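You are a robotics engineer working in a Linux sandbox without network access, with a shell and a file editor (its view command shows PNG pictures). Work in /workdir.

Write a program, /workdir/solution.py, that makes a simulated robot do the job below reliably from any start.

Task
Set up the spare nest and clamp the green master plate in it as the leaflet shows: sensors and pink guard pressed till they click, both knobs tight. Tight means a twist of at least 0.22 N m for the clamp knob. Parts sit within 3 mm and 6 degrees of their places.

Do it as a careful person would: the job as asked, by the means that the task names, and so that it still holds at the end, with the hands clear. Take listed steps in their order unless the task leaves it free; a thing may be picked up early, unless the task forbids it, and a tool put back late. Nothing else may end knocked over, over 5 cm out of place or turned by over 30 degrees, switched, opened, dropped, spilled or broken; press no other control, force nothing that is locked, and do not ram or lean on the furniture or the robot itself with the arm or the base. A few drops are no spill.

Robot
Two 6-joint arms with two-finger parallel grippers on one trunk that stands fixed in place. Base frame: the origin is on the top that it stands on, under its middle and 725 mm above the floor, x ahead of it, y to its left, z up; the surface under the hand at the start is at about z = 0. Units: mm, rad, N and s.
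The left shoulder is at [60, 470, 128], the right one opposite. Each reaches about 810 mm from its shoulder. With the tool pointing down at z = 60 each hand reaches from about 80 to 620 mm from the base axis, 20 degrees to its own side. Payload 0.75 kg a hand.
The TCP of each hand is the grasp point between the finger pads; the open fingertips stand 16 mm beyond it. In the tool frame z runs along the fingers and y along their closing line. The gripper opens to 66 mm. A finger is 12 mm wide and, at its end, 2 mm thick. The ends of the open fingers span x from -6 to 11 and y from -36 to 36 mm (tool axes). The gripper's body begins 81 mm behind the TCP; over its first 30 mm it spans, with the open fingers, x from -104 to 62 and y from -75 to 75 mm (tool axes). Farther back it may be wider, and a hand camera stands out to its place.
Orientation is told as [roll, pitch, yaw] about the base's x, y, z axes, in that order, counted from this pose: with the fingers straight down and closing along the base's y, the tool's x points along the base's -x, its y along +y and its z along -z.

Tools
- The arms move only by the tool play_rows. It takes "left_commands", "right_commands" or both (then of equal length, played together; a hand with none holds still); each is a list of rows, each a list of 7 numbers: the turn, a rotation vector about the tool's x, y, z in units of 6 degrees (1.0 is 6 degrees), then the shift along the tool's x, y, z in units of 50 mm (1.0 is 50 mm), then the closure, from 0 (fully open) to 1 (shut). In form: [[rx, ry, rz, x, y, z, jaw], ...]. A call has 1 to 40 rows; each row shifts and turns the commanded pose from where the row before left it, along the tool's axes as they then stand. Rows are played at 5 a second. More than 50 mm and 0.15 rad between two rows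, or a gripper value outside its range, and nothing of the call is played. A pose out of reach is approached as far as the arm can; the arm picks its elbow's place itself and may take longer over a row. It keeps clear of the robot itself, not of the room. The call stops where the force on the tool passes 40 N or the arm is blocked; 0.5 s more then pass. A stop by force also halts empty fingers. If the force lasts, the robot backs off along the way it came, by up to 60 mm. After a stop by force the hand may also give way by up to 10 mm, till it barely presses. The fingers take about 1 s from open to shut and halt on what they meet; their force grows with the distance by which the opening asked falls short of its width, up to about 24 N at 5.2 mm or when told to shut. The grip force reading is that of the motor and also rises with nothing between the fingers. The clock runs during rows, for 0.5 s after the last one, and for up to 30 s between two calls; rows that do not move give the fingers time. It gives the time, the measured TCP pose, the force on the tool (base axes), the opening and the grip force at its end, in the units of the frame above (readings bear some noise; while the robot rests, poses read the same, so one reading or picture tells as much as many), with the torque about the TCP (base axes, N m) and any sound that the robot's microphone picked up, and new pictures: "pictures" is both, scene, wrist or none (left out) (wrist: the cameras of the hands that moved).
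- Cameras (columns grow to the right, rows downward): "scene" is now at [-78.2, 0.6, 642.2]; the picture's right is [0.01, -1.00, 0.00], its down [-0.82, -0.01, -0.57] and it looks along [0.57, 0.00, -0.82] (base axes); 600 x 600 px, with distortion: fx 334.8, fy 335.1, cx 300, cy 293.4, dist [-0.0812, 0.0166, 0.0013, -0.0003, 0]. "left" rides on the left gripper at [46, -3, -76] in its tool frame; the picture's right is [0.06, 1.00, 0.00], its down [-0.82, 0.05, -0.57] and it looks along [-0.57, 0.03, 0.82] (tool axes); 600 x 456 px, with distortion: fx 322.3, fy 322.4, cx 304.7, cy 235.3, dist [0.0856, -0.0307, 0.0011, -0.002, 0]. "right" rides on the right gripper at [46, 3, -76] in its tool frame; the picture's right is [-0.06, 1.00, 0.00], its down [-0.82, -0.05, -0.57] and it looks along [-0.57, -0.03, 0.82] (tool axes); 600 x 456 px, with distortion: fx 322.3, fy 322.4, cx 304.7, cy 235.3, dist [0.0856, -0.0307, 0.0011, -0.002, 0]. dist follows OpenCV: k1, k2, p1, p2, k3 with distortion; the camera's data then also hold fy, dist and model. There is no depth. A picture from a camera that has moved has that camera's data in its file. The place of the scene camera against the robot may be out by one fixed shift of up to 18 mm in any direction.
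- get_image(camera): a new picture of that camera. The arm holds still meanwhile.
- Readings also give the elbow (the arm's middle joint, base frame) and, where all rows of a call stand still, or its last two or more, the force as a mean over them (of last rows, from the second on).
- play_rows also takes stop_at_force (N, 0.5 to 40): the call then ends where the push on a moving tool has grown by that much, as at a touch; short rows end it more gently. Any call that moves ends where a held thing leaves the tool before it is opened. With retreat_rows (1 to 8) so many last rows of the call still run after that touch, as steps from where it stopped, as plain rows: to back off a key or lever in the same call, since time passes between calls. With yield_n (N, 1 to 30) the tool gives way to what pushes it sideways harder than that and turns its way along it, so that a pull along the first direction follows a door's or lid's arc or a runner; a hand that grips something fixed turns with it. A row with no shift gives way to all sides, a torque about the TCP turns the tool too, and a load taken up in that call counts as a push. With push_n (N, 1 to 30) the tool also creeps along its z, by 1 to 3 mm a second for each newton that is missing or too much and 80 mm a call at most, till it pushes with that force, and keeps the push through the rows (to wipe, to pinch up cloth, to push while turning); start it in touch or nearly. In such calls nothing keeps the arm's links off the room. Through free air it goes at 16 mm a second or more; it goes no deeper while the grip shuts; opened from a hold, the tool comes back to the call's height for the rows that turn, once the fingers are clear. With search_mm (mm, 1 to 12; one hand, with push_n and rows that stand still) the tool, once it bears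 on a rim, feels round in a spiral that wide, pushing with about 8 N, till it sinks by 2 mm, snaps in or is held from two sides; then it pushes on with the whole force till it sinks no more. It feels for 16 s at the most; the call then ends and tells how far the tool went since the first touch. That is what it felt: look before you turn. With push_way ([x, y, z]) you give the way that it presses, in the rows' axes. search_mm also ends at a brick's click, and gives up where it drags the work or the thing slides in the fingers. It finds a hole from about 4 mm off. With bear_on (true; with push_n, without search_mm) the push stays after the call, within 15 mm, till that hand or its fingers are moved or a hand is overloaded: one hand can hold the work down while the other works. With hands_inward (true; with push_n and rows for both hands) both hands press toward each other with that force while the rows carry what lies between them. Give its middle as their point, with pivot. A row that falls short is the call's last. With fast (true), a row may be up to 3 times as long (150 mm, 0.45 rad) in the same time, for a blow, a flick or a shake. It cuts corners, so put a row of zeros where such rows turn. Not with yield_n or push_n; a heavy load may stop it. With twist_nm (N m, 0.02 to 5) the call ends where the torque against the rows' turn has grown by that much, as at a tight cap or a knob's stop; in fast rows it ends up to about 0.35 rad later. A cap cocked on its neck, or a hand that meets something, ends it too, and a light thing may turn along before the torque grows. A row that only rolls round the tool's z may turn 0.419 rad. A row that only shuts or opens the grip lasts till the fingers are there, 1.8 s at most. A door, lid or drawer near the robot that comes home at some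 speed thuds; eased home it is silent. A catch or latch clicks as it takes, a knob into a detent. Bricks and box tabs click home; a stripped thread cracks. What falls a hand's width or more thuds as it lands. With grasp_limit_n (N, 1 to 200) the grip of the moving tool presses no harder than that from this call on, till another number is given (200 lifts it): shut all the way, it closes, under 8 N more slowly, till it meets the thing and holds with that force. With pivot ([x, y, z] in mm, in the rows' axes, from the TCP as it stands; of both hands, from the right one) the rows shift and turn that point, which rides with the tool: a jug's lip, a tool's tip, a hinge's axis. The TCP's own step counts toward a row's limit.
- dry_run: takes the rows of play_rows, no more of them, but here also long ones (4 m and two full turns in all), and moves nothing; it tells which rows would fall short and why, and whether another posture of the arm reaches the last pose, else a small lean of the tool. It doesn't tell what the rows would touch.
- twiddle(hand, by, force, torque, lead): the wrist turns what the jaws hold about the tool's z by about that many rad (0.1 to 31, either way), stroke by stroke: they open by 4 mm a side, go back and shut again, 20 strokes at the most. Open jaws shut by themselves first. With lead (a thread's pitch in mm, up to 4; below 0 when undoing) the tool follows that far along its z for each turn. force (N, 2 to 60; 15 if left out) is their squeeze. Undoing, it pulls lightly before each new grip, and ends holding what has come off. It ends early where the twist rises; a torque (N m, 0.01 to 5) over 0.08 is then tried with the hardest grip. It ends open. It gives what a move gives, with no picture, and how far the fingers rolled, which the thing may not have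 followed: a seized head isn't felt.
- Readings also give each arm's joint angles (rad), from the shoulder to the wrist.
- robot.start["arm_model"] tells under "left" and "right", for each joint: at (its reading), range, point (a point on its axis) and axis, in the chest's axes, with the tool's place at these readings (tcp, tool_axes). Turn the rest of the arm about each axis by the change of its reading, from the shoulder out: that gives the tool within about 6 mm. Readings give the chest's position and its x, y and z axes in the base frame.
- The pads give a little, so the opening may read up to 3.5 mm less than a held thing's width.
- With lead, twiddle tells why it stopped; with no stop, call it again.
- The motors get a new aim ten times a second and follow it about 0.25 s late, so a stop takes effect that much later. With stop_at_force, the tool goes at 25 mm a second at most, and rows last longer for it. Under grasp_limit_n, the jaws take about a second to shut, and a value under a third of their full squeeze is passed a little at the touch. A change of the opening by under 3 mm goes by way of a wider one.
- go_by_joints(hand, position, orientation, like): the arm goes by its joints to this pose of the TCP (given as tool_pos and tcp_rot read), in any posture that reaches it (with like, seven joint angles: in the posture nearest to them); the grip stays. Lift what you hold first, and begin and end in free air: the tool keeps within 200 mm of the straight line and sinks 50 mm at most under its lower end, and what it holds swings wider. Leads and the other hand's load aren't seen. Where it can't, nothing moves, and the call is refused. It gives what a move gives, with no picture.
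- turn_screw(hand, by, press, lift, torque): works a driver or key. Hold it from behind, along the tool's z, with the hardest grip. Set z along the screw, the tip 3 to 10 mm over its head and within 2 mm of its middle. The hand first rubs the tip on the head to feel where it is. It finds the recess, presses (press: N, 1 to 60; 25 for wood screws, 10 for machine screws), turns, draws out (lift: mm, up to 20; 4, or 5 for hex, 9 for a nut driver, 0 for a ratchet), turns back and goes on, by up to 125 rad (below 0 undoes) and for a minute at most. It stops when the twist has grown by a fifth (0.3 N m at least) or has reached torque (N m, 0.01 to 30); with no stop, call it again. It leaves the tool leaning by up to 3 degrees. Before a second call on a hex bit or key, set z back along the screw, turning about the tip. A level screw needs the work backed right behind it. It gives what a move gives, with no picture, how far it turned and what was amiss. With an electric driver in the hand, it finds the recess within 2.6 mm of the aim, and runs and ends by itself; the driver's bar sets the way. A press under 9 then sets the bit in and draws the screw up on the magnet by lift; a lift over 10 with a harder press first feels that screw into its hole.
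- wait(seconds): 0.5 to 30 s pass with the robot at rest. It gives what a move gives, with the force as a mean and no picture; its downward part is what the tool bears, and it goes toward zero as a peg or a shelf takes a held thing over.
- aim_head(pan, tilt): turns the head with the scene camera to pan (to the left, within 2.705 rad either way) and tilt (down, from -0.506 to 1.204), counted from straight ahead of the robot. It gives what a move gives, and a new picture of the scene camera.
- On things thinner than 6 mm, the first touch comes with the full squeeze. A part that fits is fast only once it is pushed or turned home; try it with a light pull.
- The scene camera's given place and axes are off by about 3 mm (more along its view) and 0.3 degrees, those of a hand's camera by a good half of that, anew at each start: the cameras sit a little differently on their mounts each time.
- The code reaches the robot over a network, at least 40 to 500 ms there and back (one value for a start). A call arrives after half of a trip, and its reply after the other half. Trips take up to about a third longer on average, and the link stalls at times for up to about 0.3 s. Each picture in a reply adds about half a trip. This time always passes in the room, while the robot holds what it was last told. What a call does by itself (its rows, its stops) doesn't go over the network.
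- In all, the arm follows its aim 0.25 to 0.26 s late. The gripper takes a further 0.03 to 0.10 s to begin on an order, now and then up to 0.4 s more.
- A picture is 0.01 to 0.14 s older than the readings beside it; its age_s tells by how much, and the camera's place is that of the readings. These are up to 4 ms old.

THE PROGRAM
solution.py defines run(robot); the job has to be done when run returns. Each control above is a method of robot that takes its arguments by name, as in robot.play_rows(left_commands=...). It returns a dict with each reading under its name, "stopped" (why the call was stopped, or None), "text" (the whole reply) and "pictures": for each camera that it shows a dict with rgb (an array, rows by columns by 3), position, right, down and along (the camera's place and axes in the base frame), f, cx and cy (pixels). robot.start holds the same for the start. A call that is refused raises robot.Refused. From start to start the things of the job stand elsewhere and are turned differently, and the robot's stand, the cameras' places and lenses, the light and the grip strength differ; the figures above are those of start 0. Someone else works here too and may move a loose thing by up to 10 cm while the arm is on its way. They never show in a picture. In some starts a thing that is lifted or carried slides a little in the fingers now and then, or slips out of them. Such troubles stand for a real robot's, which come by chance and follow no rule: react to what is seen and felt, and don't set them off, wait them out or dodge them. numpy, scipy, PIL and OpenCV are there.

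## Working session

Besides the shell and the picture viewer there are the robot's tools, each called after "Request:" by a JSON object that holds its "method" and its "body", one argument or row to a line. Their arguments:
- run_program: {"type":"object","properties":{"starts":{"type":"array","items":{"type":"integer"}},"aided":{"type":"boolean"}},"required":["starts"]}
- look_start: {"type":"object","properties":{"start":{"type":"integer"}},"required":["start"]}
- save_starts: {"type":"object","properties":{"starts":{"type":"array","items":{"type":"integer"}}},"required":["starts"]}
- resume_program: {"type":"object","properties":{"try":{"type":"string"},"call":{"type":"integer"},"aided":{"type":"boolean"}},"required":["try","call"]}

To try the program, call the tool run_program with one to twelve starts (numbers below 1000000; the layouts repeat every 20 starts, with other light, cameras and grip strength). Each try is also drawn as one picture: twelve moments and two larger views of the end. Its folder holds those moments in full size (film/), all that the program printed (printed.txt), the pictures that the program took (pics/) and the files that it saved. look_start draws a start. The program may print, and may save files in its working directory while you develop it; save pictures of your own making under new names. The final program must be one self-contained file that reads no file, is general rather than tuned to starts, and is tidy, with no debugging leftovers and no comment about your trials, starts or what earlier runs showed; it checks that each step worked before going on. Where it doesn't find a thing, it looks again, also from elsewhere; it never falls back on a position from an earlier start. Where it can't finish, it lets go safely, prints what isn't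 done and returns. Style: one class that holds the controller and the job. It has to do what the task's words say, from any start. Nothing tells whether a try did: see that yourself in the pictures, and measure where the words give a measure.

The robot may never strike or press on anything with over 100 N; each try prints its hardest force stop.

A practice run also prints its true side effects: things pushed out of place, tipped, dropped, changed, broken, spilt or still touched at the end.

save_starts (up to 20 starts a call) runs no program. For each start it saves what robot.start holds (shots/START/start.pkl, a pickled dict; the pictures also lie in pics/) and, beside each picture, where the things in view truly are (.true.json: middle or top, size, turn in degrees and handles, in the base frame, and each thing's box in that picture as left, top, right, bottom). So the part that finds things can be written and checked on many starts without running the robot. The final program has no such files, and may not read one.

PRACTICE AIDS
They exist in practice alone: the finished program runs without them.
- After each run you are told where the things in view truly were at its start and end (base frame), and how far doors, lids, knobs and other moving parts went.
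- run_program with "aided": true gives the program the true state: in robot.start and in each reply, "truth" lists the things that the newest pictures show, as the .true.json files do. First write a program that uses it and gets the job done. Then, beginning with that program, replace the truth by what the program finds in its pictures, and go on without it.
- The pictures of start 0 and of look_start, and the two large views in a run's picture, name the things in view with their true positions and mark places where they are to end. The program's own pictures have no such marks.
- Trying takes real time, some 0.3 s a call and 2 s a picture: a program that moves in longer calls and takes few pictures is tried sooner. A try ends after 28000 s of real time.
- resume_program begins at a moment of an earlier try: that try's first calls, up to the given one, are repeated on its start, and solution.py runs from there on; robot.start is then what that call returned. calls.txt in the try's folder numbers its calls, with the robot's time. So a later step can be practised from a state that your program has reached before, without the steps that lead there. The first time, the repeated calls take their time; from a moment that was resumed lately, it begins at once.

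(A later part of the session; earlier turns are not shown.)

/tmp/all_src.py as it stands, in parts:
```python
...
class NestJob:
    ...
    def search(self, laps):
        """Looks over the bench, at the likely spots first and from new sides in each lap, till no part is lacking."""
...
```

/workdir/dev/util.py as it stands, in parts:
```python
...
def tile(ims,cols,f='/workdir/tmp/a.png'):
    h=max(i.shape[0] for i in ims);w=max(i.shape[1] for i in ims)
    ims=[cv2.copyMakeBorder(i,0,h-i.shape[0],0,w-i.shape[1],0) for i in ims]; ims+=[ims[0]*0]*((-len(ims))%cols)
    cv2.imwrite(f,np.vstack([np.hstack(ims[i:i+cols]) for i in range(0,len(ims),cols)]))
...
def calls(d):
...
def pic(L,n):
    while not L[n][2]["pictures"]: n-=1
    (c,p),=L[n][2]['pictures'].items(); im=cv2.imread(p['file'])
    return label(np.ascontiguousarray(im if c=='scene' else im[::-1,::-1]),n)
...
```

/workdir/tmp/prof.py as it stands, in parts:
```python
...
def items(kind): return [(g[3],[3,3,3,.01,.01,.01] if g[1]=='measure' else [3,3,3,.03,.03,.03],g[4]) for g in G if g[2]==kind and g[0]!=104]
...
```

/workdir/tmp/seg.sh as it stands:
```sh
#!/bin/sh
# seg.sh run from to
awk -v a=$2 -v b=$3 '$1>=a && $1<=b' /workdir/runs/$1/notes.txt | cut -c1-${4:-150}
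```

View /workdir/tmp/a.png

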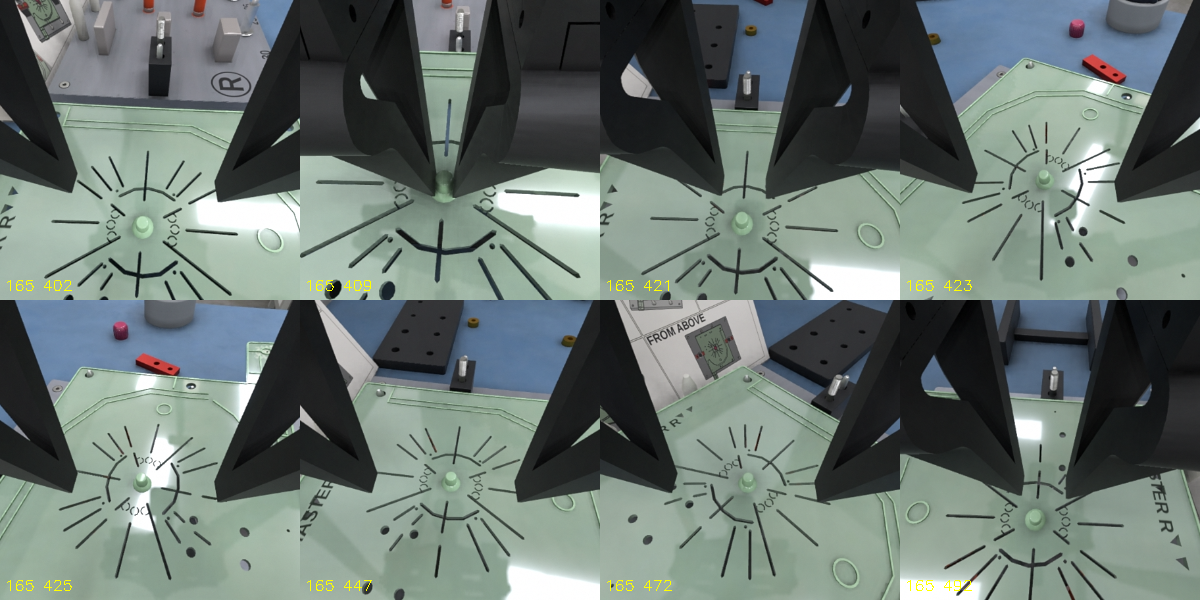

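```bash
cd /workdir && for d in runs/023_* runs/022_* runs/020_*; do echo -n "${d: -3}: "; awk '/PLAN/{p=($3=="plate")} p&&/above|stirred|pushed/{gsub(/[\[\]]/," "); printf "%s %.1f ", substr($2,1,1), $5} p&&/sits/{gsub(/[\[\]]/," "); printf "| S%.2f z%.1f | ", $5, $11}' $d/notes.txt | cut -c1-170; echo; done | grep -v '^$'; ls runs/023_start165/film
```

```text
160: a 16.1 s 1.1 p -0.8 | S0.89 z-0.8 | 
161: a 16.2 s 1.1 p -0.5 | S0.86 z-0.5 | 
162: a 14.8 s 2.3 p -0.7 | S0.90 z-0.4 | 
163: a 13.4 s 2.1 p -0.7 | S0.90 z-0.9 | 
164: a 15.2 s 1.4 p -0.4 | S0.92 z-0.6 | 
165: a 14.0 s 5.5 p 5.2 p 4.8 | S0.56 z4.9 | | S0.50 z5.7 | | S0.55 z6.1 | a 12.9 s 5.6 p 5.3 p 5.3 | S0.47 z3.2 | | S0.45 z6.2 | | S0.49 z6.5 | a 10.2 s 5.0 p 3.8 | S0.62 z5.
166: a 14.7 s 1.2 p -1.1 | S0.88 z-0.7 | 
167: a 12.7 s 3.2 p -0.7 | S0.89 z-0.5 | 
168: a 12.9 s 1.6 p -0.7 | S0.90 z-0.7 | 
169: 
170: a 19.5 s 4.0 p -1.1 | S0.84 z-0.3 | 
179: a 10.9 s 2.4 p -1.2 | S0.86 z-0.7 | 
140: a 14.5 s 0.3 p -0.5 | S0.92 z-0.1 | 
142: a 14.1 s -0.4 p -0.5 | S0.89 z-1.3 | 
143: 
144: a 16.9 s 1.1 p 0.9 | S0.88 z1.3 | 
149: a 15.2 s 1.9 p -0.9 | S0.90 z-0.9 | 
151: a 14.7 s -0.9 p -0.9 | S0.91 z-0.7 | 
152: a 15.3 s 3.1 p -1.4 | S0.90 z-0.5 | 
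154: a 13.4 s 1.6 p -1.1 | S0.86 z0.0 | 
155: 
156: a 15.8 s 0.6 p -0.9 | S0.88 z-0.8 | 
158: a 15.1 s 1.5 p -0.2 | S0.88 z-0.5 | 
159: a 16.9 s 3.4 p -0.3 | S0.82 z-0.2 | 
100: a 15.8 s 1.7 p 0.0 | S0.95 z-0.6 | 
101: a 13.8 s 1.9 p -0.7 | S0.90 z-0.7 | 
102: a 16.4 s 1.7 p -1.1 | S0.88 z-0.7 | 
103: a 15.2 s 0.3 p -0.6 | S0.88 z-0.8 | 
104: a 16.4 s 6.4 p 0.8 | S0.88 z-0.7 | 
105: a 15.9 s 2.3 p 0.2 | S0.90 z-0.4 | 
109: a 17.5 s 4.6 p -0.6 | S0.89 z-0.5 | 
110: a 15.8 s -0.5 p -0.6 | S0.82 z-0.6 | 
111: a 13.6 s 1.5 p -0.5 | S0.92 z-0.6 | 
113: a 15.9 s 3.7 p -0.5 | S0.81 z-0.3 | 
117: a 16.8 s -0.2 p -1.0 | S0.92 z-0.5 | 
119: a 16.4 s 0.4 p -0.8 | S0.78 z-0.5 | 
00_0s.png
01_76s.png
02_131s.png
03_264s.png
04_413s.png
05_715s.png
06_886s.png
07_1214s.png
08_1495s.png
09_2038s.png
10_2381s.png
11_2646s.png
```

```bash
cd /workdir && export OMP_NUM_THREADS=1 && sh tmp/seg.sh 023_start165 50 226 125 | grep -E "PLAN|sits|held|pushed|stirred|SETB" | grep -A8 "PLAN.*block.*seat" ; python - <<'E'
exec(open('/workdir/dev/util.py').read())
L=calls('/workdir/runs/023_start165')
a=pic(L,402); ims=[cv2.resize(a[:170,150:450],None,fx=2,fy=2)]
for n in (330,226,184,423,449): ims.append(pic(L,n))
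tile(ims,2)
E
```

```text
148 PLAN medium block right cost 10.9 SKEW 0.6 lean 35 35 w 18.0 [ 641. -200.    0.] [414. 120.   4.] seat True t 320 cpu 33
157     held medium block share 0.51 n 23 step [-1.25  0.03 -0.9 ] [0.02 0.63 0.05]
159     held medium block share 0.64 n 28 step [-0.38  0.05  0.03] [ 0.02 -0.31 -0.01]
164      stirred [-0.59  0.75  5.53] [ 0.2   0.13 -0.03]
165      pushed [-0.37  2.12  5.45] [ 0.31  0.13 -0.02]
166      pushed [-0.51  2.66  5.31] [ 0.4  -0.01 -0.14]
169     sits medium block share 0.76 n 29 step [0.09 0.13 0.32] [-0.3   0.32  0.23]
169 PLAN long block right cost 3.4 lean 0 0 w 14.0 [ 360. -262.   50.] [110.  70.  50.] rest False t 363 cpu 35
179     held long block share 0.60 n 32 step [-0.27  0.1   1.25] [ 0.   -0.1   0.07]
--
185 PLAN short block right cost 2.9 lean 25 25 w 22.0 [ 228. -182.    0.] [330. 130.   4.] seat True t 391 cpu 36
194     held short block share 0.80 n 32 step [-0.39  0.02 -0.85] [-0.01 -0.07  0.  ]
196     held short block share 0.62 n 25 step [ 0.1   0.23 -0.13] [ 0.01 -0.02  0.07]
200      stirred [-0.97 -0.06  0.64] [ 0.14  0.13 -0.1 ]
201      pushed [-0.14  0.74  0.47] [0.45 0.02 0.05]
204     sits short block share 0.70 n 31 step [-0.01  0.14  0.25] [-1.23  0.06 -0.31]
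204 PLAN long block left cost 0.7 lean 5 5 w 14.0 [110.  70.   0.] [497. 107.   4.] seat True t 427 cpu 37
216     held long block share 0.60 n 15 step [ 0.25 -0.02 -0.43] [-0.01 -0.71 -0.06]
216     held long block share 0.60 n 15 step [ 0.25 -0.02 -0.43] [-0.01 -0.71 -0.06]
218     held long block share 0.62 n 16 step [ 0.26  0.09 -0.68] [0.05 0.68 0.1 ]
222      stirred [-0.61  1.31  2.23] [ 0.16  0.27 -0.12]
223      pushed [-0.46  1.42 -1.53] [ 0.5   0.13 -0.16]
226     sits long block share 0.76 n 35 step [-0.26  0.94 -2.49] [-1.23 -0.52 -0.31]
226 PLAN pin right cost 0.8 lean 15 15 w 15 [ 301. -201.    0.] [501. -44.   5.] seat True t 471 cpu 40
```

View /workdir/tmp/a.png

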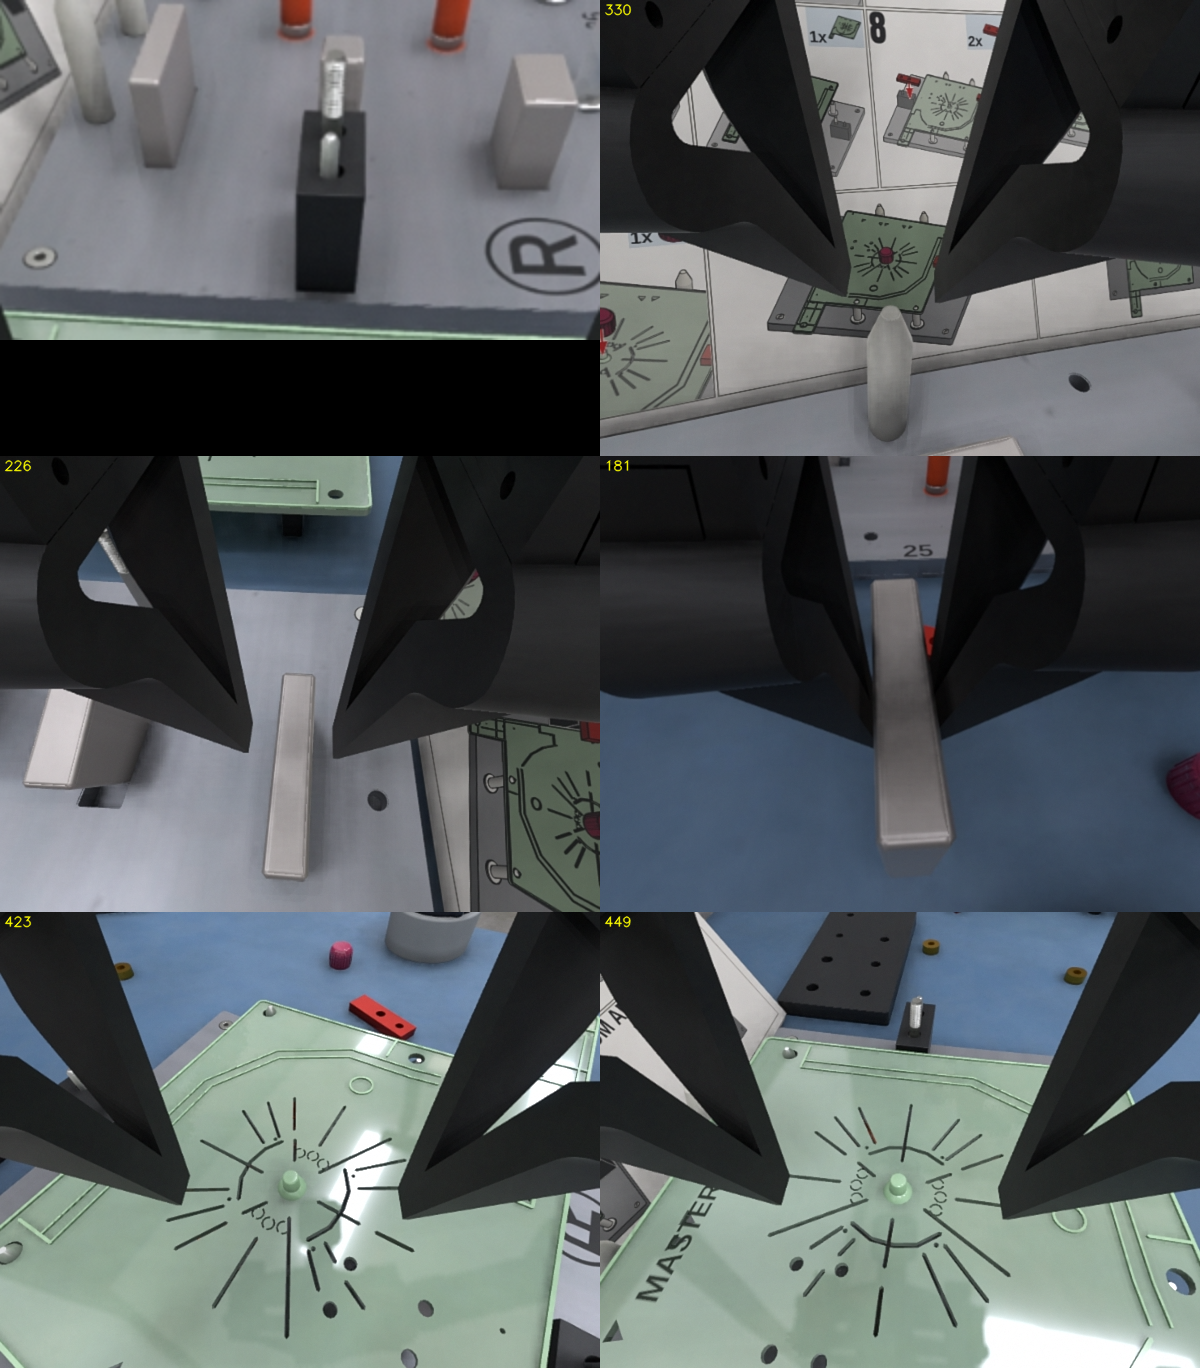

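```bash
cd /workdir && export OMP_NUM_THREADS=1 && cat > tmp/r8.py <<'E'
import glob,re,collections,numpy as np
np.set_printoptions(precision=2,suppress=True,linewidth=200)
K=collections.defaultdict(list)
for f in sorted(glob.glob('/workdir/runs/02[0-3]*/notes.txt')):
    P=[];lean=0;first=True
    for l in open(f):
        if ' PLAN ' in l: P=[]; lean=int(re.search(r'lean \S+ (\S+)',l)[1]); first=True
        if ' above ' in l: P=[]
        m=re.search(r'(pushed|stirred) \[(.*?)\]',l)
        if m: P.append(float(m[2].split()[2]))
        m=re.search(r'^(\d+) +sits (.*) share (\S+) n (\d+) step \[(.*?)\]',l)
        if m and P and first:
            first=False; s=np.array(m[5].split(),float); k=m[2].split()[-1]
            K[k].append((P[-1],float(m[3]),int(m[4]),s[2],np.hypot(*s[:2])))
            if P[-1]>2 and k not in('sensor','guard') and '165' not in f or k=='block' and (P[0]>5 or P[-1]>2): print(f[-22:-10],m[1],m[2],'lean',lean,P,m[3],m[4],s)
for k,v in K.items():
    v=np.array(v); print(k,len(v),*[n+str(np.percentile(v[:,i],[0,5,50,95,100])) for i,n in enumerate(['push','share','n','z'])])
E
python tmp/r8.py
```

```text
020_start102 260 medium block lean 5 [5.53, 1.04] 0.88 51 [ 0.07 -0.26 -1.95]
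020_start103 168 long block lean 5 [5.1, 0.84] 0.80 53 [ 0.05 -0.12 -1.38]
020_start104 259 long block lean 15 [5.74, 0.93] 0.90 44 [ 0.09 -0.96 -0.86]
020_start109 109 short block lean 25 [6.69, 0.76] 0.77 33 [ 0.28  0.51 -0.13]
020_start109 152 long block lean 10 [6.1, 1.0] 0.86 50 [ 0.14 -0.64 -0.59]
020_start111 176 medium block lean 5 [6.13, 0.41] 0.90 52 [ 0.3   0.74 -1.71]
020_start119 145 long block lean 25 [5.48, 0.38] 0.78 36 [-0.   -0.27  0.51]
021_start121 182 long block lean 5 [5.53, 0.24] 0.79 54 [-0.14  0.58 -0.25]
021_start121 199 medium block lean 5 [7.04, 0.33] 0.86 50 [-0.22  0.35 -1.01]
021_start125 164 medium block lean 35 [7.71, 5.25, 5.18] 0.75 30 [ 0.02 -0.23  0.52]
021_start127 143 short block lean 25 [2.68, 2.34] 0.73 32 [0.22 0.34 0.07]
021_start127 633 finger lean 35 [19.7, 10.5, 6.86, 6.72] 0.45 31 [0.17 1.57 3.21]
021_start128 139 medium block lean 15 [5.13, 1.87] 0.86 50 [ 0.28  0.5  -1.31]
021_start132 185 medium block lean 5 [5.98, -0.92] 0.90 52 [-0.13  0.15 -1.26]
021_start132 216 short block lean 0 [6.48, 2.63] 0.85 44 [ 0.7   0.55 -1.96]
021_start134 129 short block lean 25 [3.08, 2.87] 0.79 42 [ 0.37 -0.36  1.24]
021_start134 151 long block lean 5 [5.5, 5.34, 5.38] 0.74 50 [ 0.25  0.25 -1.37]
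021_start134 172 medium block lean 5 [5.84, 5.84, 5.84] 0.91 53 [-0.13  0.2  -1.16]
021_start135 197 medium block lean 5 [6.39, 0.45] 0.95 55 [-0.53  0.51 -1.7 ]
021_start135 389 post lean 40 [7.53, 2.29, 2.14] 0.83 50 [-0.2   0.42 -0.75]
021_start136 145 long block lean 5 [6.74, 6.7, 6.83] 0.85 56 [ 0.29  0.77 -2.08]
021_start136 278 post lean 30 [2.66, 2.82] 0.71 12 [-0.26  0.05 -0.1 ]
021_start137 188 medium block lean 5 [5.49, 0.05] 0.95 55 [ 0.19 -0.07 -1.78]
021_start138 147 short block lean 25 [3.79, 3.1] 0.76 41 [-0.11 -0.24  0.64]
021_start138 167 long block lean 5 [4.71, 4.51, 4.5] 0.82 54 [ 0.1  -0.2  -0.37]
021_start138 205 medium block lean 5 [5.34, 1.07] 0.97 37 [ 0.3   0.17 -1.25]
022_start140 458 finger lean 10 [20.44, 6.23, 2.03] 0.81 50 [0.51 0.77 0.57]
022_start143 155 short block lean 30 [8.34, 3.55] 0.42 22 [-0.56  0.56  4.37]
022_start143 203 medium block lean 5 [5.36, -0.15] 0.95 55 [-0.45  0.78 -1.37]
022_start144 168 short block lean 30 [5.88, 5.47, 5.29] 0.84 27 [ 0.61 -1.   -0.51]
022_start144 219 long block lean 15 [7.28, 1.49] 1.00 43 [-0.24 -0.65 -1.46]
022_start144 348 post lean 40 [6.06, 5.81, 5.5] 0.95 56 [-0.12 -0.52  0.04]
022_start149 111 short block lean 25 [8.48, 0.76] 0.77 36 [ 0.17 -0.18  0.67]
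022_start149 160 long block lean 10 [5.52, 0.21] 0.98 42 [ 0.01 -0.53 -1.51]
022_start149 180 medium block lean 0 [5.79, 0.94] 0.93 54 [ 0.54 -0.43 -1.57]
022_start151 206 medium block lean 5 [7.08, -0.04] 0.95 55 [ 0.19 -0.15 -1.95]
022_start151 581 finger lean 0 [20.53, 5.35, 2.65] 0.88 65 [0.54 0.31 0.44]
022_start152 201 short block lean 0 [5.63, 0.48] 0.88 46 [ 0.67  0.71 -1.21]
022_start152 226 pin lean 15 [7.59, 7.06, 6.65] 0.23 36 [1.05 1.34 4.82]
022_start152 439 post lean 40 [6.5, 4.32] 0.87 53 [ 0.43  0.35 -0.33]
022_start154 205 short block lean 25 [5.42, 0.36] 1.00 32 [-0.2   0.42 -1.93]
022_start154 398 post lean 40 [8.44, 4.15] 0.83 48 [ 0.34  0.52 -0.21]
022_start156 147 long block lean 5 [5.85, 1.1] 0.82 51 [ 0.13 -0.69 -1.28]
022_start156 166 medium block lean 5 [5.1, 0.41] 0.90 52 [-0.53  0.59 -1.07]
022_start158 194 medium block lean 0 [5.93, 0.83] 0.75 44 [ 0.21 -0.4  -1.12]
022_start159 233 long block lean 25 [5.52, 2.82] 0.96 44 [-0.05 -0.82 -0.84]
022_start159 296 short block lean 25 [5.27, -1.3] 1.00 32 [-0.13  0.49 -1.59]
023_start160 140 short block lean 25 [3.02, 2.47] 0.74 40 [ 0.2  -0.4   0.88]
023_start160 179 medium block lean 5 [5.11, 0.07] 0.88 51 [-0.13  0.54 -1.48]
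023_start161 218 long block lean 5 [5.49, 0.28] 0.85 56 [ 0.16 -0.58 -1.59]
023_start162 178 medium block lean 5 [3.67, 3.54] 0.83 48 [-0.2   0.36 -0.9 ]
023_start163 120 short block lean 30 [6.48, -0.78] 0.65 30 [-0.07  0.2   0.07]
023_start163 194 medium block lean 5 [6.18, 0.3] 0.86 50 [ 0.05  0.09 -1.2 ]
023_start164 125 short block lean 25 [5.05, 1.64] 0.87 47 [-0.68  0.34 -0.43]
023_start164 244 post lean 45 [3.22, 2.08] 0.93 41 [ 0.48 -1.3   1.82]
023_start165 169 medium block lean 35 [5.53, 5.45, 5.31] 0.76 29 [0.09 0.13 0.32]
023_start168 169 short block lean 25 [3.73, 3.53] 0.78 42 [-0.13  0.67 -0.21]
023_start168 208 long block lean 5 [5.68, 1.42] 0.82 54 [-0.12  0.02 -1.04]
023_start179 191 long block lean 5 [5.42, -0.47] 0.88 58 [-0.04 -0.49 -1.29]
023_start179 209 short block lean 0 [6.5, 0.24] 0.79 41 [ 0.16 -0.03 -1.39]
sensor 96 push[-0.25  0.71  4.01  6.59  7.38] share[0.66 0.72 0.83 0.95 1.  ] n[24.  40.5 76.5 85.  87. ] z[-1.69 -0.86  0.02  1.18  2.48]
block 144 push[-1.98 -0.86  0.6   3.55  6.83] share[0.42 0.73 0.86 1.   1.  ] n[22.   31.   46.   57.85 61.  ] z[-3.06 -2.   -1.1   0.77  4.37]
pin 140 push[-3.28 -1.1  -0.02  0.67  6.65] share[0.23 0.67 0.76 0.83 0.86] n[ 36.    97.85 120.   129.   134.  ] z[-2.37 -1.26 -0.67 -0.13  4.82]
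post 129 push[-3.04 -0.99 -0.04  1.78  5.5 ] share[0.62 0.69 0.83 0.92 0.96] n[12.  43.4 59.  70.  73. ] z[-1.81 -0.68  0.34  1.54  3.51]
pillar 86 push[-1.08 -0.49  0.54  1.61  1.77] share[0.78 0.84 0.9  0.96 1.  ] n[44.   61.75 71.   77.75 83.  ] z[-1.27 -1.1  -0.59 -0.21  0.25]
plate 43 push[-1.44 -1.13 -0.64  3.74  5.26] share[0.47 0.57 0.88 0.92 0.95] n[ 94.  135.7 189.  219.4 224. ] z[-1.28 -0.9  -0.51  3.14  5.1 ]
finger 80 push[-1.66 -0.01  1.04  2.06  6.72] share[0.45 0.64 0.79 0.9  0.98] n[31.   45.   58.   66.05 72.  ] z[-1.23  0.08  0.76  2.78  4.15]
collar 77 push[-0.9  -0.4   0.26  2.18  5.68] share[0.51 0.76 0.95 1.   1.  ] n[30. 41. 55. 60. 62.] z[-0.97 -0.21  0.52  2.24  3.51]
guard 33 push[-3.39 -2.7   0.6   3.87  3.95] share[0.52 0.6  0.74 0.87 0.89] n[22.  28.4 45.  51.4 53. ] z[-3.   -2.31 -1.16  0.36  0.6 ]
```

```bash
cd /workdir && wc -l src/*.py && cat src/l_const.py src/m_job.py
```

```text
   142 src/a_math.py
   193 src/b_shapes.py
   178 src/c_vision.py
    94 src/d_gripper.py
   104 src/e_kinds.py
   293 src/f_finding.py
    23 src/l_const.py
   317 src/m_job.py
   411 src/n_handle.py
   304 src/o_search.py
  2059 total
# ---------------------------------------------------------------------------- the job

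# Views of the nest: how far short of its middle and aside of it, height, lean and roll.
CALIBRATION_VIEWS = [(150, 0, 220, 0.05, 0.0), (70, 0, 165, 0.3, 0.0), (130, 70, 150, 0.0, 0.9),
                     (130, -70, 150, 0.0, -0.9), (40, 0, 160, 0.25, 2.3), (160, 0, 135, -0.15, 0.0)]
APPROACH = 50.0
FINGER_PLAY = 12.0
STIR_DEPTH = 4.5
PADS = np.array([2.5, 0.0, 11.0])
REGRASP_COST = 2.5
SKEW_COST = 4.0
TIGHT_COST = 8.0
RUBBING_COST = 16.0
CLUTTER_HEIGHT = 58.0
ROLL_LIMIT = 2.8
KNOB_TWIST = 0.3
KNOB_GRIP = 31.0
SURE, DOUBTFUL = 0.8, 0.6
CLICKING = ("sensor", "guard")
MOST_SETBACKS = 45
TIME_LIMIT = 3600.0


class NestJob:
    """Drives both arms through the leaflet's steps."""

    def __init__(self, robot):
        self.robot = robot
        self.has_clicked = self.is_caught = False
        self.arms = {hand: self.new_arm(hand) for hand in HANDS}
        self.take_readings(robot.start)
        for arm in self.arms.values():
            arm.aim = at_ease(arm.q)
        self.nest = self.scene_pose = self.bench = self.last_seen = None
        self.furniture, self.parts, self.steps, self.mishaps = [], [], [], []
        self.hand, self.not_found, self.second_looks, self.sill = HANDS[0], set(), 0, np.inf
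        self.dice = np.random.default_rng(0)

    def new_arm(self, hand):
        start = self.robot.start
        shoulder = np.add(start["chest position"], start["arm_model"][hand]["point"][1])
        mount = inverse(tool_reading(start, hand)) @ camera_pose(start["pictures"][hand])
        return SimpleNamespace(shoulder=shoulder, mount=mount, errors=np.zeros(18), sightings=[], tint=None, jaw=0.0, held=None)

    # ------------------------------------------------------------------------ readings

    def take_readings(self, reply):
        for hand, arm in self.arms.items():
            arm.q = joints_for(arm.shoulder, tool_reading(reply, hand))
            arm.opening = reply[hand + "_grip_width"]
        self.has_time = reply["time_s"] < TIME_LIMIT
        self.listen(reply)

    def listen(self, reply):
        self.has_clicked |= any(sound in str(reply.get("heard")) for sound in ("snap", "click"))

    def tool(self, hand, q=None):
        """Where the tool truly is at these joint readings (by default the present ones)."""
        arm = self.arms[hand]
        return true_tool(arm.shoulder, arm.errors, arm.q if q is None else q)

    def joints(self, hand, tool):
        """The joint readings at which the tool is truly at this pose."""
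        arm = self.arms[hand]
        q = joints_for(arm.shoulder + arm.errors[9:12], tool)
        return q - joint_errors(arm.errors, q)

    def drawn_in(self, hand, tool, stretch=604):
        """The joint readings for this pose or, where the arm would stretch too far, for a nearer one at its height."""
        arm = self.arms[hand]
        wrist = tool[:3, 3] - HAND_LENGTH * tool[:3, 2] - arm.shoulder - arm.errors[9:12]
        excess = max(np.hypot(*wrist[:2]) - np.sqrt(max(stretch ** 2 - wrist[2] ** 2, 0)), 0)
        return np.clip(self.joints(hand, shift(*-excess * unit(wrist[:2])) @ tool), *JOINT_STOPS)

    def reaches(self, hand, tool, margin=0.0):
        q = self.joints(hand, tool)
        return bool(((q > JOINT_LOW + margin) & (q < JOINT_HIGH - margin)).all())

    def look(self, hand):
        arm = self.arms[hand]
        tool, reply = self.tool(hand), self.robot.get_image(camera=hand)
        self.listen(reply)
        view = view_of(reply["pictures"][hand], tool @ nudged(arm.mount, arm.errors[12:]))
        mask_fingers(view, tool, arm.opening)
        return view

    def things(self, *but):
        """All that stands in the room, as far as it is known."""
        standing = [part for part in self.parts if not any(part is arm.held for arm in self.arms.values())]
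        return [thing for thing in self.furniture + standing if not any(thing is other for other in but)]

    # ------------------------------------------------------------------------ moving

    def play(self, hand, aims, rest=1, **options):
        """Commands these joint aims, one a row, and then holds still for some rows."""
        arm, self.hand = self.arms[hand], hand
        rows, pose = [], arm_frames(arm.shoulder, arm.aim)[2]
        for aim in aims:
            target = arm_frames(arm.shoulder, aim)[2]
            step = difference(target, pose)
            count = int(max(np.linalg.norm(step[:3]) / 48, np.linalg.norm(step[3:]) / 0.145)) + 1
            for _ in range(count):
                turning, shifting = (step[3:] / count) @ pose[:3, :3], (step[:3] / count) @ pose[:3, :3]
                rows.append([*map(float, turning / np.radians(6)), *map(float, shifting / 50), arm.jaw])
                pose = nudged(pose, step / count)
            arm.aim = aim
        rows += [[0.0] * 6 + [arm.jaw]] * rest
        for first in range(0, len(rows), 40):
            reply = self.robot.play_rows(**{hand + "_commands": rows[first:first + 40]}, **options)
            self.take_readings(reply)
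            if reply["stopped"]:
                arm.aim = at_ease(arm.q)
                break
        return reply

    def leading(self, hand, route):
        """Aims that lead each joint through the route by as much as its friction holds it back."""
        arm = self.arms[hand]
        aims, reached, lead = [], arm.q, arm.aim - arm.q
        for target in route:
            backwards, forwards = dead_band(target)
            moves = np.abs(target - reached) > SMALLEST_MOVE
            lead = np.where(moves, np.where(target > reached, forwards, backwards), np.clip(lead, backwards, forwards))
            reached = np.where(moves, target, reached)
            aims.append(target + lead)
        return aims

    def follow(self, hand, route, exact=False, in_touch=False):
        """Moves along these joint readings; in touch with the work, as far as that lets it.

        The robot's solver stops up to a millimetre short of a row. In an exact move a slight
        rocking of the wrist keeps it working.
        """
        arm = self.arms[hand]
        aims = np.array(self.leading(hand, [*route, route[-1]]))
        if exact:
            aims[-2::-2, 5] += 0.028
        reply = self.play(hand, aims, rest=0)
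        if reply["stopped"] and not (in_touch and "force" in reply["stopped"]):
            raise RuntimeError(f"the {hand} arm was stopped: {reply['stopped']}")
        if arm.held and arm.opening < 3:
            raise RuntimeError(f"the {arm.held.kind} has slipped out of the fingers")
        if not in_touch:
            arm.aim = arm.q + np.clip(arm.aim - arm.q, *dead_band(arm.q))
        return reply

    def paced(self, hand, corners, pace):
        """Joint readings along a polyline, pace mm a row at most, easing in and out."""
        dense = np.concatenate([np.linspace(a, b, 8, endpoint=False) for a, b in zip(corners, corners[1:])] + [corners[-1:]])
        tools = [self.tool(hand, q) for q in dense]
        steps = np.array([difference(b, a) for a, b in zip(tools, tools[1:])])
        lengths = np.maximum(np.linalg.norm(steps[:, :3], axis=1), 300 * np.linalg.norm(steps[:, 3:], axis=1))
        along = np.r_[0, np.cumsum(lengths + 1e-9)]
        count = int(along[-1] / pace) + 3
        speeds = np.minimum(np.minimum(np.arange(count), np.arange(count)[::-1]) + 0.5, 2.5)
        return np.array([np.interp(np.cumsum(speeds) / speeds.sum() * along[-1], along, joint) for joint in dense.T]).T

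    def straight(self, hand, goal):
        """Joint readings along the straight line from the tool to the goal."""
        start = self.tool(hand)
        step = difference(goal, start)
        shares = np.linspace(0, 1, int(np.linalg.norm(step[:3]) / 12) + 2)[1:]
        return [self.arms[hand].q] + [self.drawn_in(hand, nudged(start, share * step)) for share in shares]

    def glide(self, hand, goal, pace=14):
        self.follow(hand, self.paced(hand, self.straight(hand, goal), pace), exact=True)

    def raised(self, hand, q, lift):
        """The joint readings with the tool higher, and drawn in as far as the sill and the reach demand."""
        tool = shift(z=lift) @ self.tool(hand, q)
        while sill_gap(self.sill, tool[None])[0] < lift / 2:
            tool = shift(x=-10) @ tool
        return self.drawn_in(hand, tool, 588) if lift else q

    def swept(self, hand, start, end):
        """The tool's poses on the way between two sets of joint readings."""
        return np.array([self.tool(hand, q) for q in np.linspace(start, end, int(np.abs(end - start).max() / 0.035) + 2)])

    def travel(self, hand, goal, pace=38):
        """Goes to the goal by the lowest route that keeps well clear of everything."""
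        arm = self.arms[hand]
        ends = arm.q, self.drawn_in(hand, goal)
        points = np.r_[finger_points(arm.opening), BODY_POINTS]
        if arm.held:
            points = np.r_[points, carry(arm.grip, surface_points(arm.held.shape))]
        relief = relief_of(self.things())
        wide, options = np.maximum(relief.wide, np.float32(CLUTTER_HEIGHT - 10)), []
        for lifts in sorted(product((0, 25, 50, 90, 160), repeat=2), key=sum):
            route = [ends[0], *(self.raised(hand, q, lift) for q, lift in zip(ends, lifts)), ends[1]]
            rising, crossing, sinking = (self.swept(hand, *leg) for leg in zip(route, route[1:]))
            gaps = [(headroom(wide, crossing, points), 15, 1), (headroom(relief.near, crossing, points), 8, 5),
                    (headroom(relief.core, np.r_[rising, sinking], points), -3, 5),
                    (sill_gap(self.sill, np.r_[rising, crossing, sinking]), 10, 10)]
            risk = sum(weight * np.clip(margin - gap, 0, 25).sum() for gap, margin, weight in gaps)
            options.append((risk + 0.05 * sum(lifts), route))
            if risk == 0:
                break
        self.note('risk', hand, min(options, key=lambda option: option[0]), relief, points)
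        self.follow(hand, self.paced(hand, min(options, key=lambda option: option[0])[1], pace))

    def miss(self, hand, goal, point, q=None):
        """The step that a point (in tool axes) still lacks to its place at the tool's goal."""
        return difference(goal @ shift(*point), self.tool(hand, q) @ shift(*point))

    def closing_in(self, hand, goal, point, used=(0, 1, 3, 4, 5), start=None):
        """The joint readings that bring the point to its goal by the used joints alone."""
        q, used = np.array(self.arms[hand].q if start is None else start), list(used)
        weights = np.array([1, 1, 1 in used, 15, 15, 100])
        for _ in range(2):
            error = self.miss(hand, goal, point, q)
            slopes = np.array([error - self.miss(hand, goal, point, q + 1e-3 * np.eye(6)[joint]) for joint in used]).T / 1e-3
            q[used] += np.linalg.lstsq(slopes * weights[:, None], error * weights, rcond=None)[0]
        return q

    def settle(self, hand, goal, point, tolerance=0.5, height_tolerance=2.5):
        """Brings a point over its goal. The elbow, which sticks and slips the most, is kept still."""
        for _ in range(3):
            error = self.miss(hand, goal, point)
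            off_height = abs(error[2]) > height_tolerance
            if not off_height and np.hypot(*error[:2]) < tolerance and abs(error[5]) < 0.012:
                break
            target = self.closing_in(hand, goal, point, [0, 3, 4, 5] + [1] * int(off_height))
            self.follow(hand, np.linspace(self.arms[hand].q, target, 3 + int(abs(error[2]) / 4))[1:], exact=True)

    def approach(self, hand, goal, point, height, tolerance=0.5):
        """Brings the point straight over its goal, with the elbow already bent as the goal needs it."""
        start = self.closing_in(hand, shift(z=height + 6) @ goal, point, start=self.joints(hand, goal))
        self.glide(hand, self.tool(hand, start))
        self.settle(hand, shift(z=height) @ goal, point, tolerance, height / 2)

    def sink(self, hand, goal, point, stir=0.0, turns=2.5):
        """Lowers the point slowly to its goal; if something stops it, the soft arm bears on that.

        With stir, the point circles in a spiral that wide over the last millimetres, to find a hole.
        """
        drop, end = -self.miss(hand, goal, point)[2], self.closing_in(hand, goal, point)
        wrist = 0, 3, 4, 5
        probes = [(goal, wrist), (shift(x=1) @ goal, wrist), (shift(y=1) @ goal, wrist), (shift(z=1) @ goal, (1, *wrist))]
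        base, *ways = (self.closing_in(hand, probe, point, used, end) for probe, used in probes)
        last = min(drop, STIR_DEPTH) * bool(stir)
        steps = [(0, 0, height) for height in np.linspace(drop, last, 3 + int(abs(drop - last) / 2.5))[1:]]
        for share in np.linspace(0, 1, int(8 * turns) + 1)[1:] if stir else ():
            radius, angle = stir * (0.25 + 0.75 * share), 2 * np.pi * turns * share
            steps.append((radius * np.cos(angle), radius * np.sin(angle), last * (1 - share)))
        route = end + np.array(steps + [(0, 0, 0)] * bool(stir)) @ (np.array(ways) - base)
        return self.follow(hand, route, exact=True, in_touch=True)

    def set_opening(self, hand, opening, aims=(), **options):
        self.arms[hand].jaw = float(np.clip(1 - opening / FULL_OPENING, 0, 1))
        return self.play(hand, aims, **options)

    def park(self, hand):
        shoulder = self.arms[hand].shoulder
        goal = reaching(shoulder, shoulder + [250, 0, 190], lean=0.1)
        if np.abs(self.joints(hand, goal) - self.arms[hand].q).max() > 0.15:
            self.travel(hand, goal)

    # ------------------------------------------------------------------------ calibration

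    def find_nest(self):
        """Finds the nest and the leaflet in the scene picture, and levels that camera on the nest."""
        picture = self.robot.get_image(camera="scene")["pictures"]["scene"]
        view = view_of(picture, camera_pose(picture))
        pose = shift(400, 0, 0)
        edges = outline(view, NEST, pose)
        pose = best_poses(view, edges, poses_around(pose, pose[:3, 3], span(88, 8), span(144, 8), 0, 0, 0, span(0.3, 0.06)), 3)[0]
        pose = best_poses(view, edges, poses_around(pose, pose[:3, 3], span(10, 2), span(6, 2), span(16, 8), 0, 0, span(0.04, 0.02)), 1.2)[0]
        fit = fit_shape([view], NEST, pose @ shift(z=-pose[2, 3]), [30, 30, 12, 0.006, 0.006, 0.1], pose[:3, 3], start=pose, reaches=(3, 2, 1.5, 1.5))
        if fit.share < 0.35:
            raise RuntimeError("the scene camera did not find the nest")
        self.note('large', view, fit)
        level = shift(*fit.pose[:2, 3]) @ turn(z=heading(fit.pose))
        self.scene_pose = level @ inverse(fit.pose) @ view.pose
        self.nest = thing_of("nest", NEST, level)
        leaflet = best_fit([seen_from(view, self.scene_pose)], LEAFLET_SIDES, level, [0.5, 60, 0.5] + [1e-3] * 3,
                           level[:3, 3], (), (0, span(90, 1.5), 0, 0, 0, 0), reaches=(2, 1.5))
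        self.note('large', view, leaflet)
        self.furniture = [self.nest, thing_of("leaflet", LEAFLET, leaflet.pose if leaflet.share > 0.45 else level)]
        self.steps = [[SimpleNamespace(kind=kind, pose=level @ pose, part=None, is_tried=False) for kind, pose in step]
                      for step in leaflet_steps()]

    def centre_camera(self, hand, views):
        """Finds the hand camera's seat from where it sees the open fingers."""
        arm = self.arms[hand]
        views = [seen_from(view, arm.mount, free=np.ones_like(view.free)) for view in views]
        fit = best_fit(views, fingertips_shape(arm.opening), np.eye(4), [2, 2, 2] + [1e-4] * 3, np.zeros(3), (),
                       (span(5, 0.5), span(4, 0.5), span(6, 1), 0, 0, 0), count=8)
        self.note('fingers', hand, fit)
        if fit.share > 0.6:
            arm.mount = inverse(fit.pose) @ arm.mount

    def sight_nest(self, hand, view, doubt):
        """Measures the hand camera's pose on the nest; doubt is the angle by which it may be out."""
        eye, things = view.pose[:3, 3], self.things(self.nest)
        edges = outline(view, NEST, self.nest.pose, things)
        turns = [span(doubt, doubt / 7)] * 3
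        starts = best_poses(view, edges, poses_around(self.nest.pose, self.tool(hand)[:3, 3], 0, 0, 0, *turns), 1 + 22 * doubt, 4)
        reaches = [reach for reach in (16, 10, 6) if reach < 3 + 100 * doubt] + [4, 3, 2, 1.5]
        fit = max((fit_shape([view], NEST, self.nest.pose, [30] * 3 + [0.15] * 3, eye, things, start, reaches) for start in starts),
                  key=lambda trial: trial.count)
        self.note('sight', hand, view, fit)
        if fit.share > 0.55 and fit.count > 80:
            arm = self.arms[hand]
            arm.sightings.append((arm.q, self.nest.pose @ inverse(fit.pose) @ view.pose))
            self.fit_errors(arm)

    @staticmethod
    def fit_errors(arm):
        to_tool = inverse(arm.mount)

        def misses(scaled):
            errors = scaled * ERROR_SPREAD
            seat = nudged(arm.mount, errors[12:]) @ to_tool
            steps = [difference(true_tool(arm.shoulder, errors, q) @ seat, camera @ to_tool) for q, camera in arm.sightings]
            return np.r_[np.ravel(steps / np.array([0.6] * 3 + [0.003] * 3)), scaled]

        arm.errors = least_squares(misses, arm.errors / ERROR_SPREAD, loss="soft_l1", f_scale=2.5).x * ERROR_SPREAD

    def calibrate(self, hand):
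        arm = self.arms[hand]
        toward = unit((self.nest.pose[:3, 3] - arm.shoulder) * [1, 1, 0])
        inward = np.sign(arm.shoulder[1])
        views = []
        for back, aside, height, lean, roll in CALIBRATION_VIEWS:
            point = self.nest.pose[:3, 3] - back * toward + aside * inward * np.cross(UP, toward) + height * UP
            goal = reaching(arm.shoulder, point, lean, roll * inward)
            if self.reaches(hand, goal):
                self.travel(hand, goal)
                views.append(self.look(hand))
                self.sight_nest(hand, views[-1], (0.15, 0.06, 0.03)[min(len(arm.sightings), 2)])
        if len(arm.sightings) < 3:
            raise RuntimeError(f"the {hand} camera did not recognise the nest")
        self.centre_camera(hand, views)
        self.fit_errors(arm)
        arm.tint = np.median(np.concatenate([bench_tint(view, self.nest) for view in views]), 0)
        self.park(hand)

    def note(self, *args):
        pass
```

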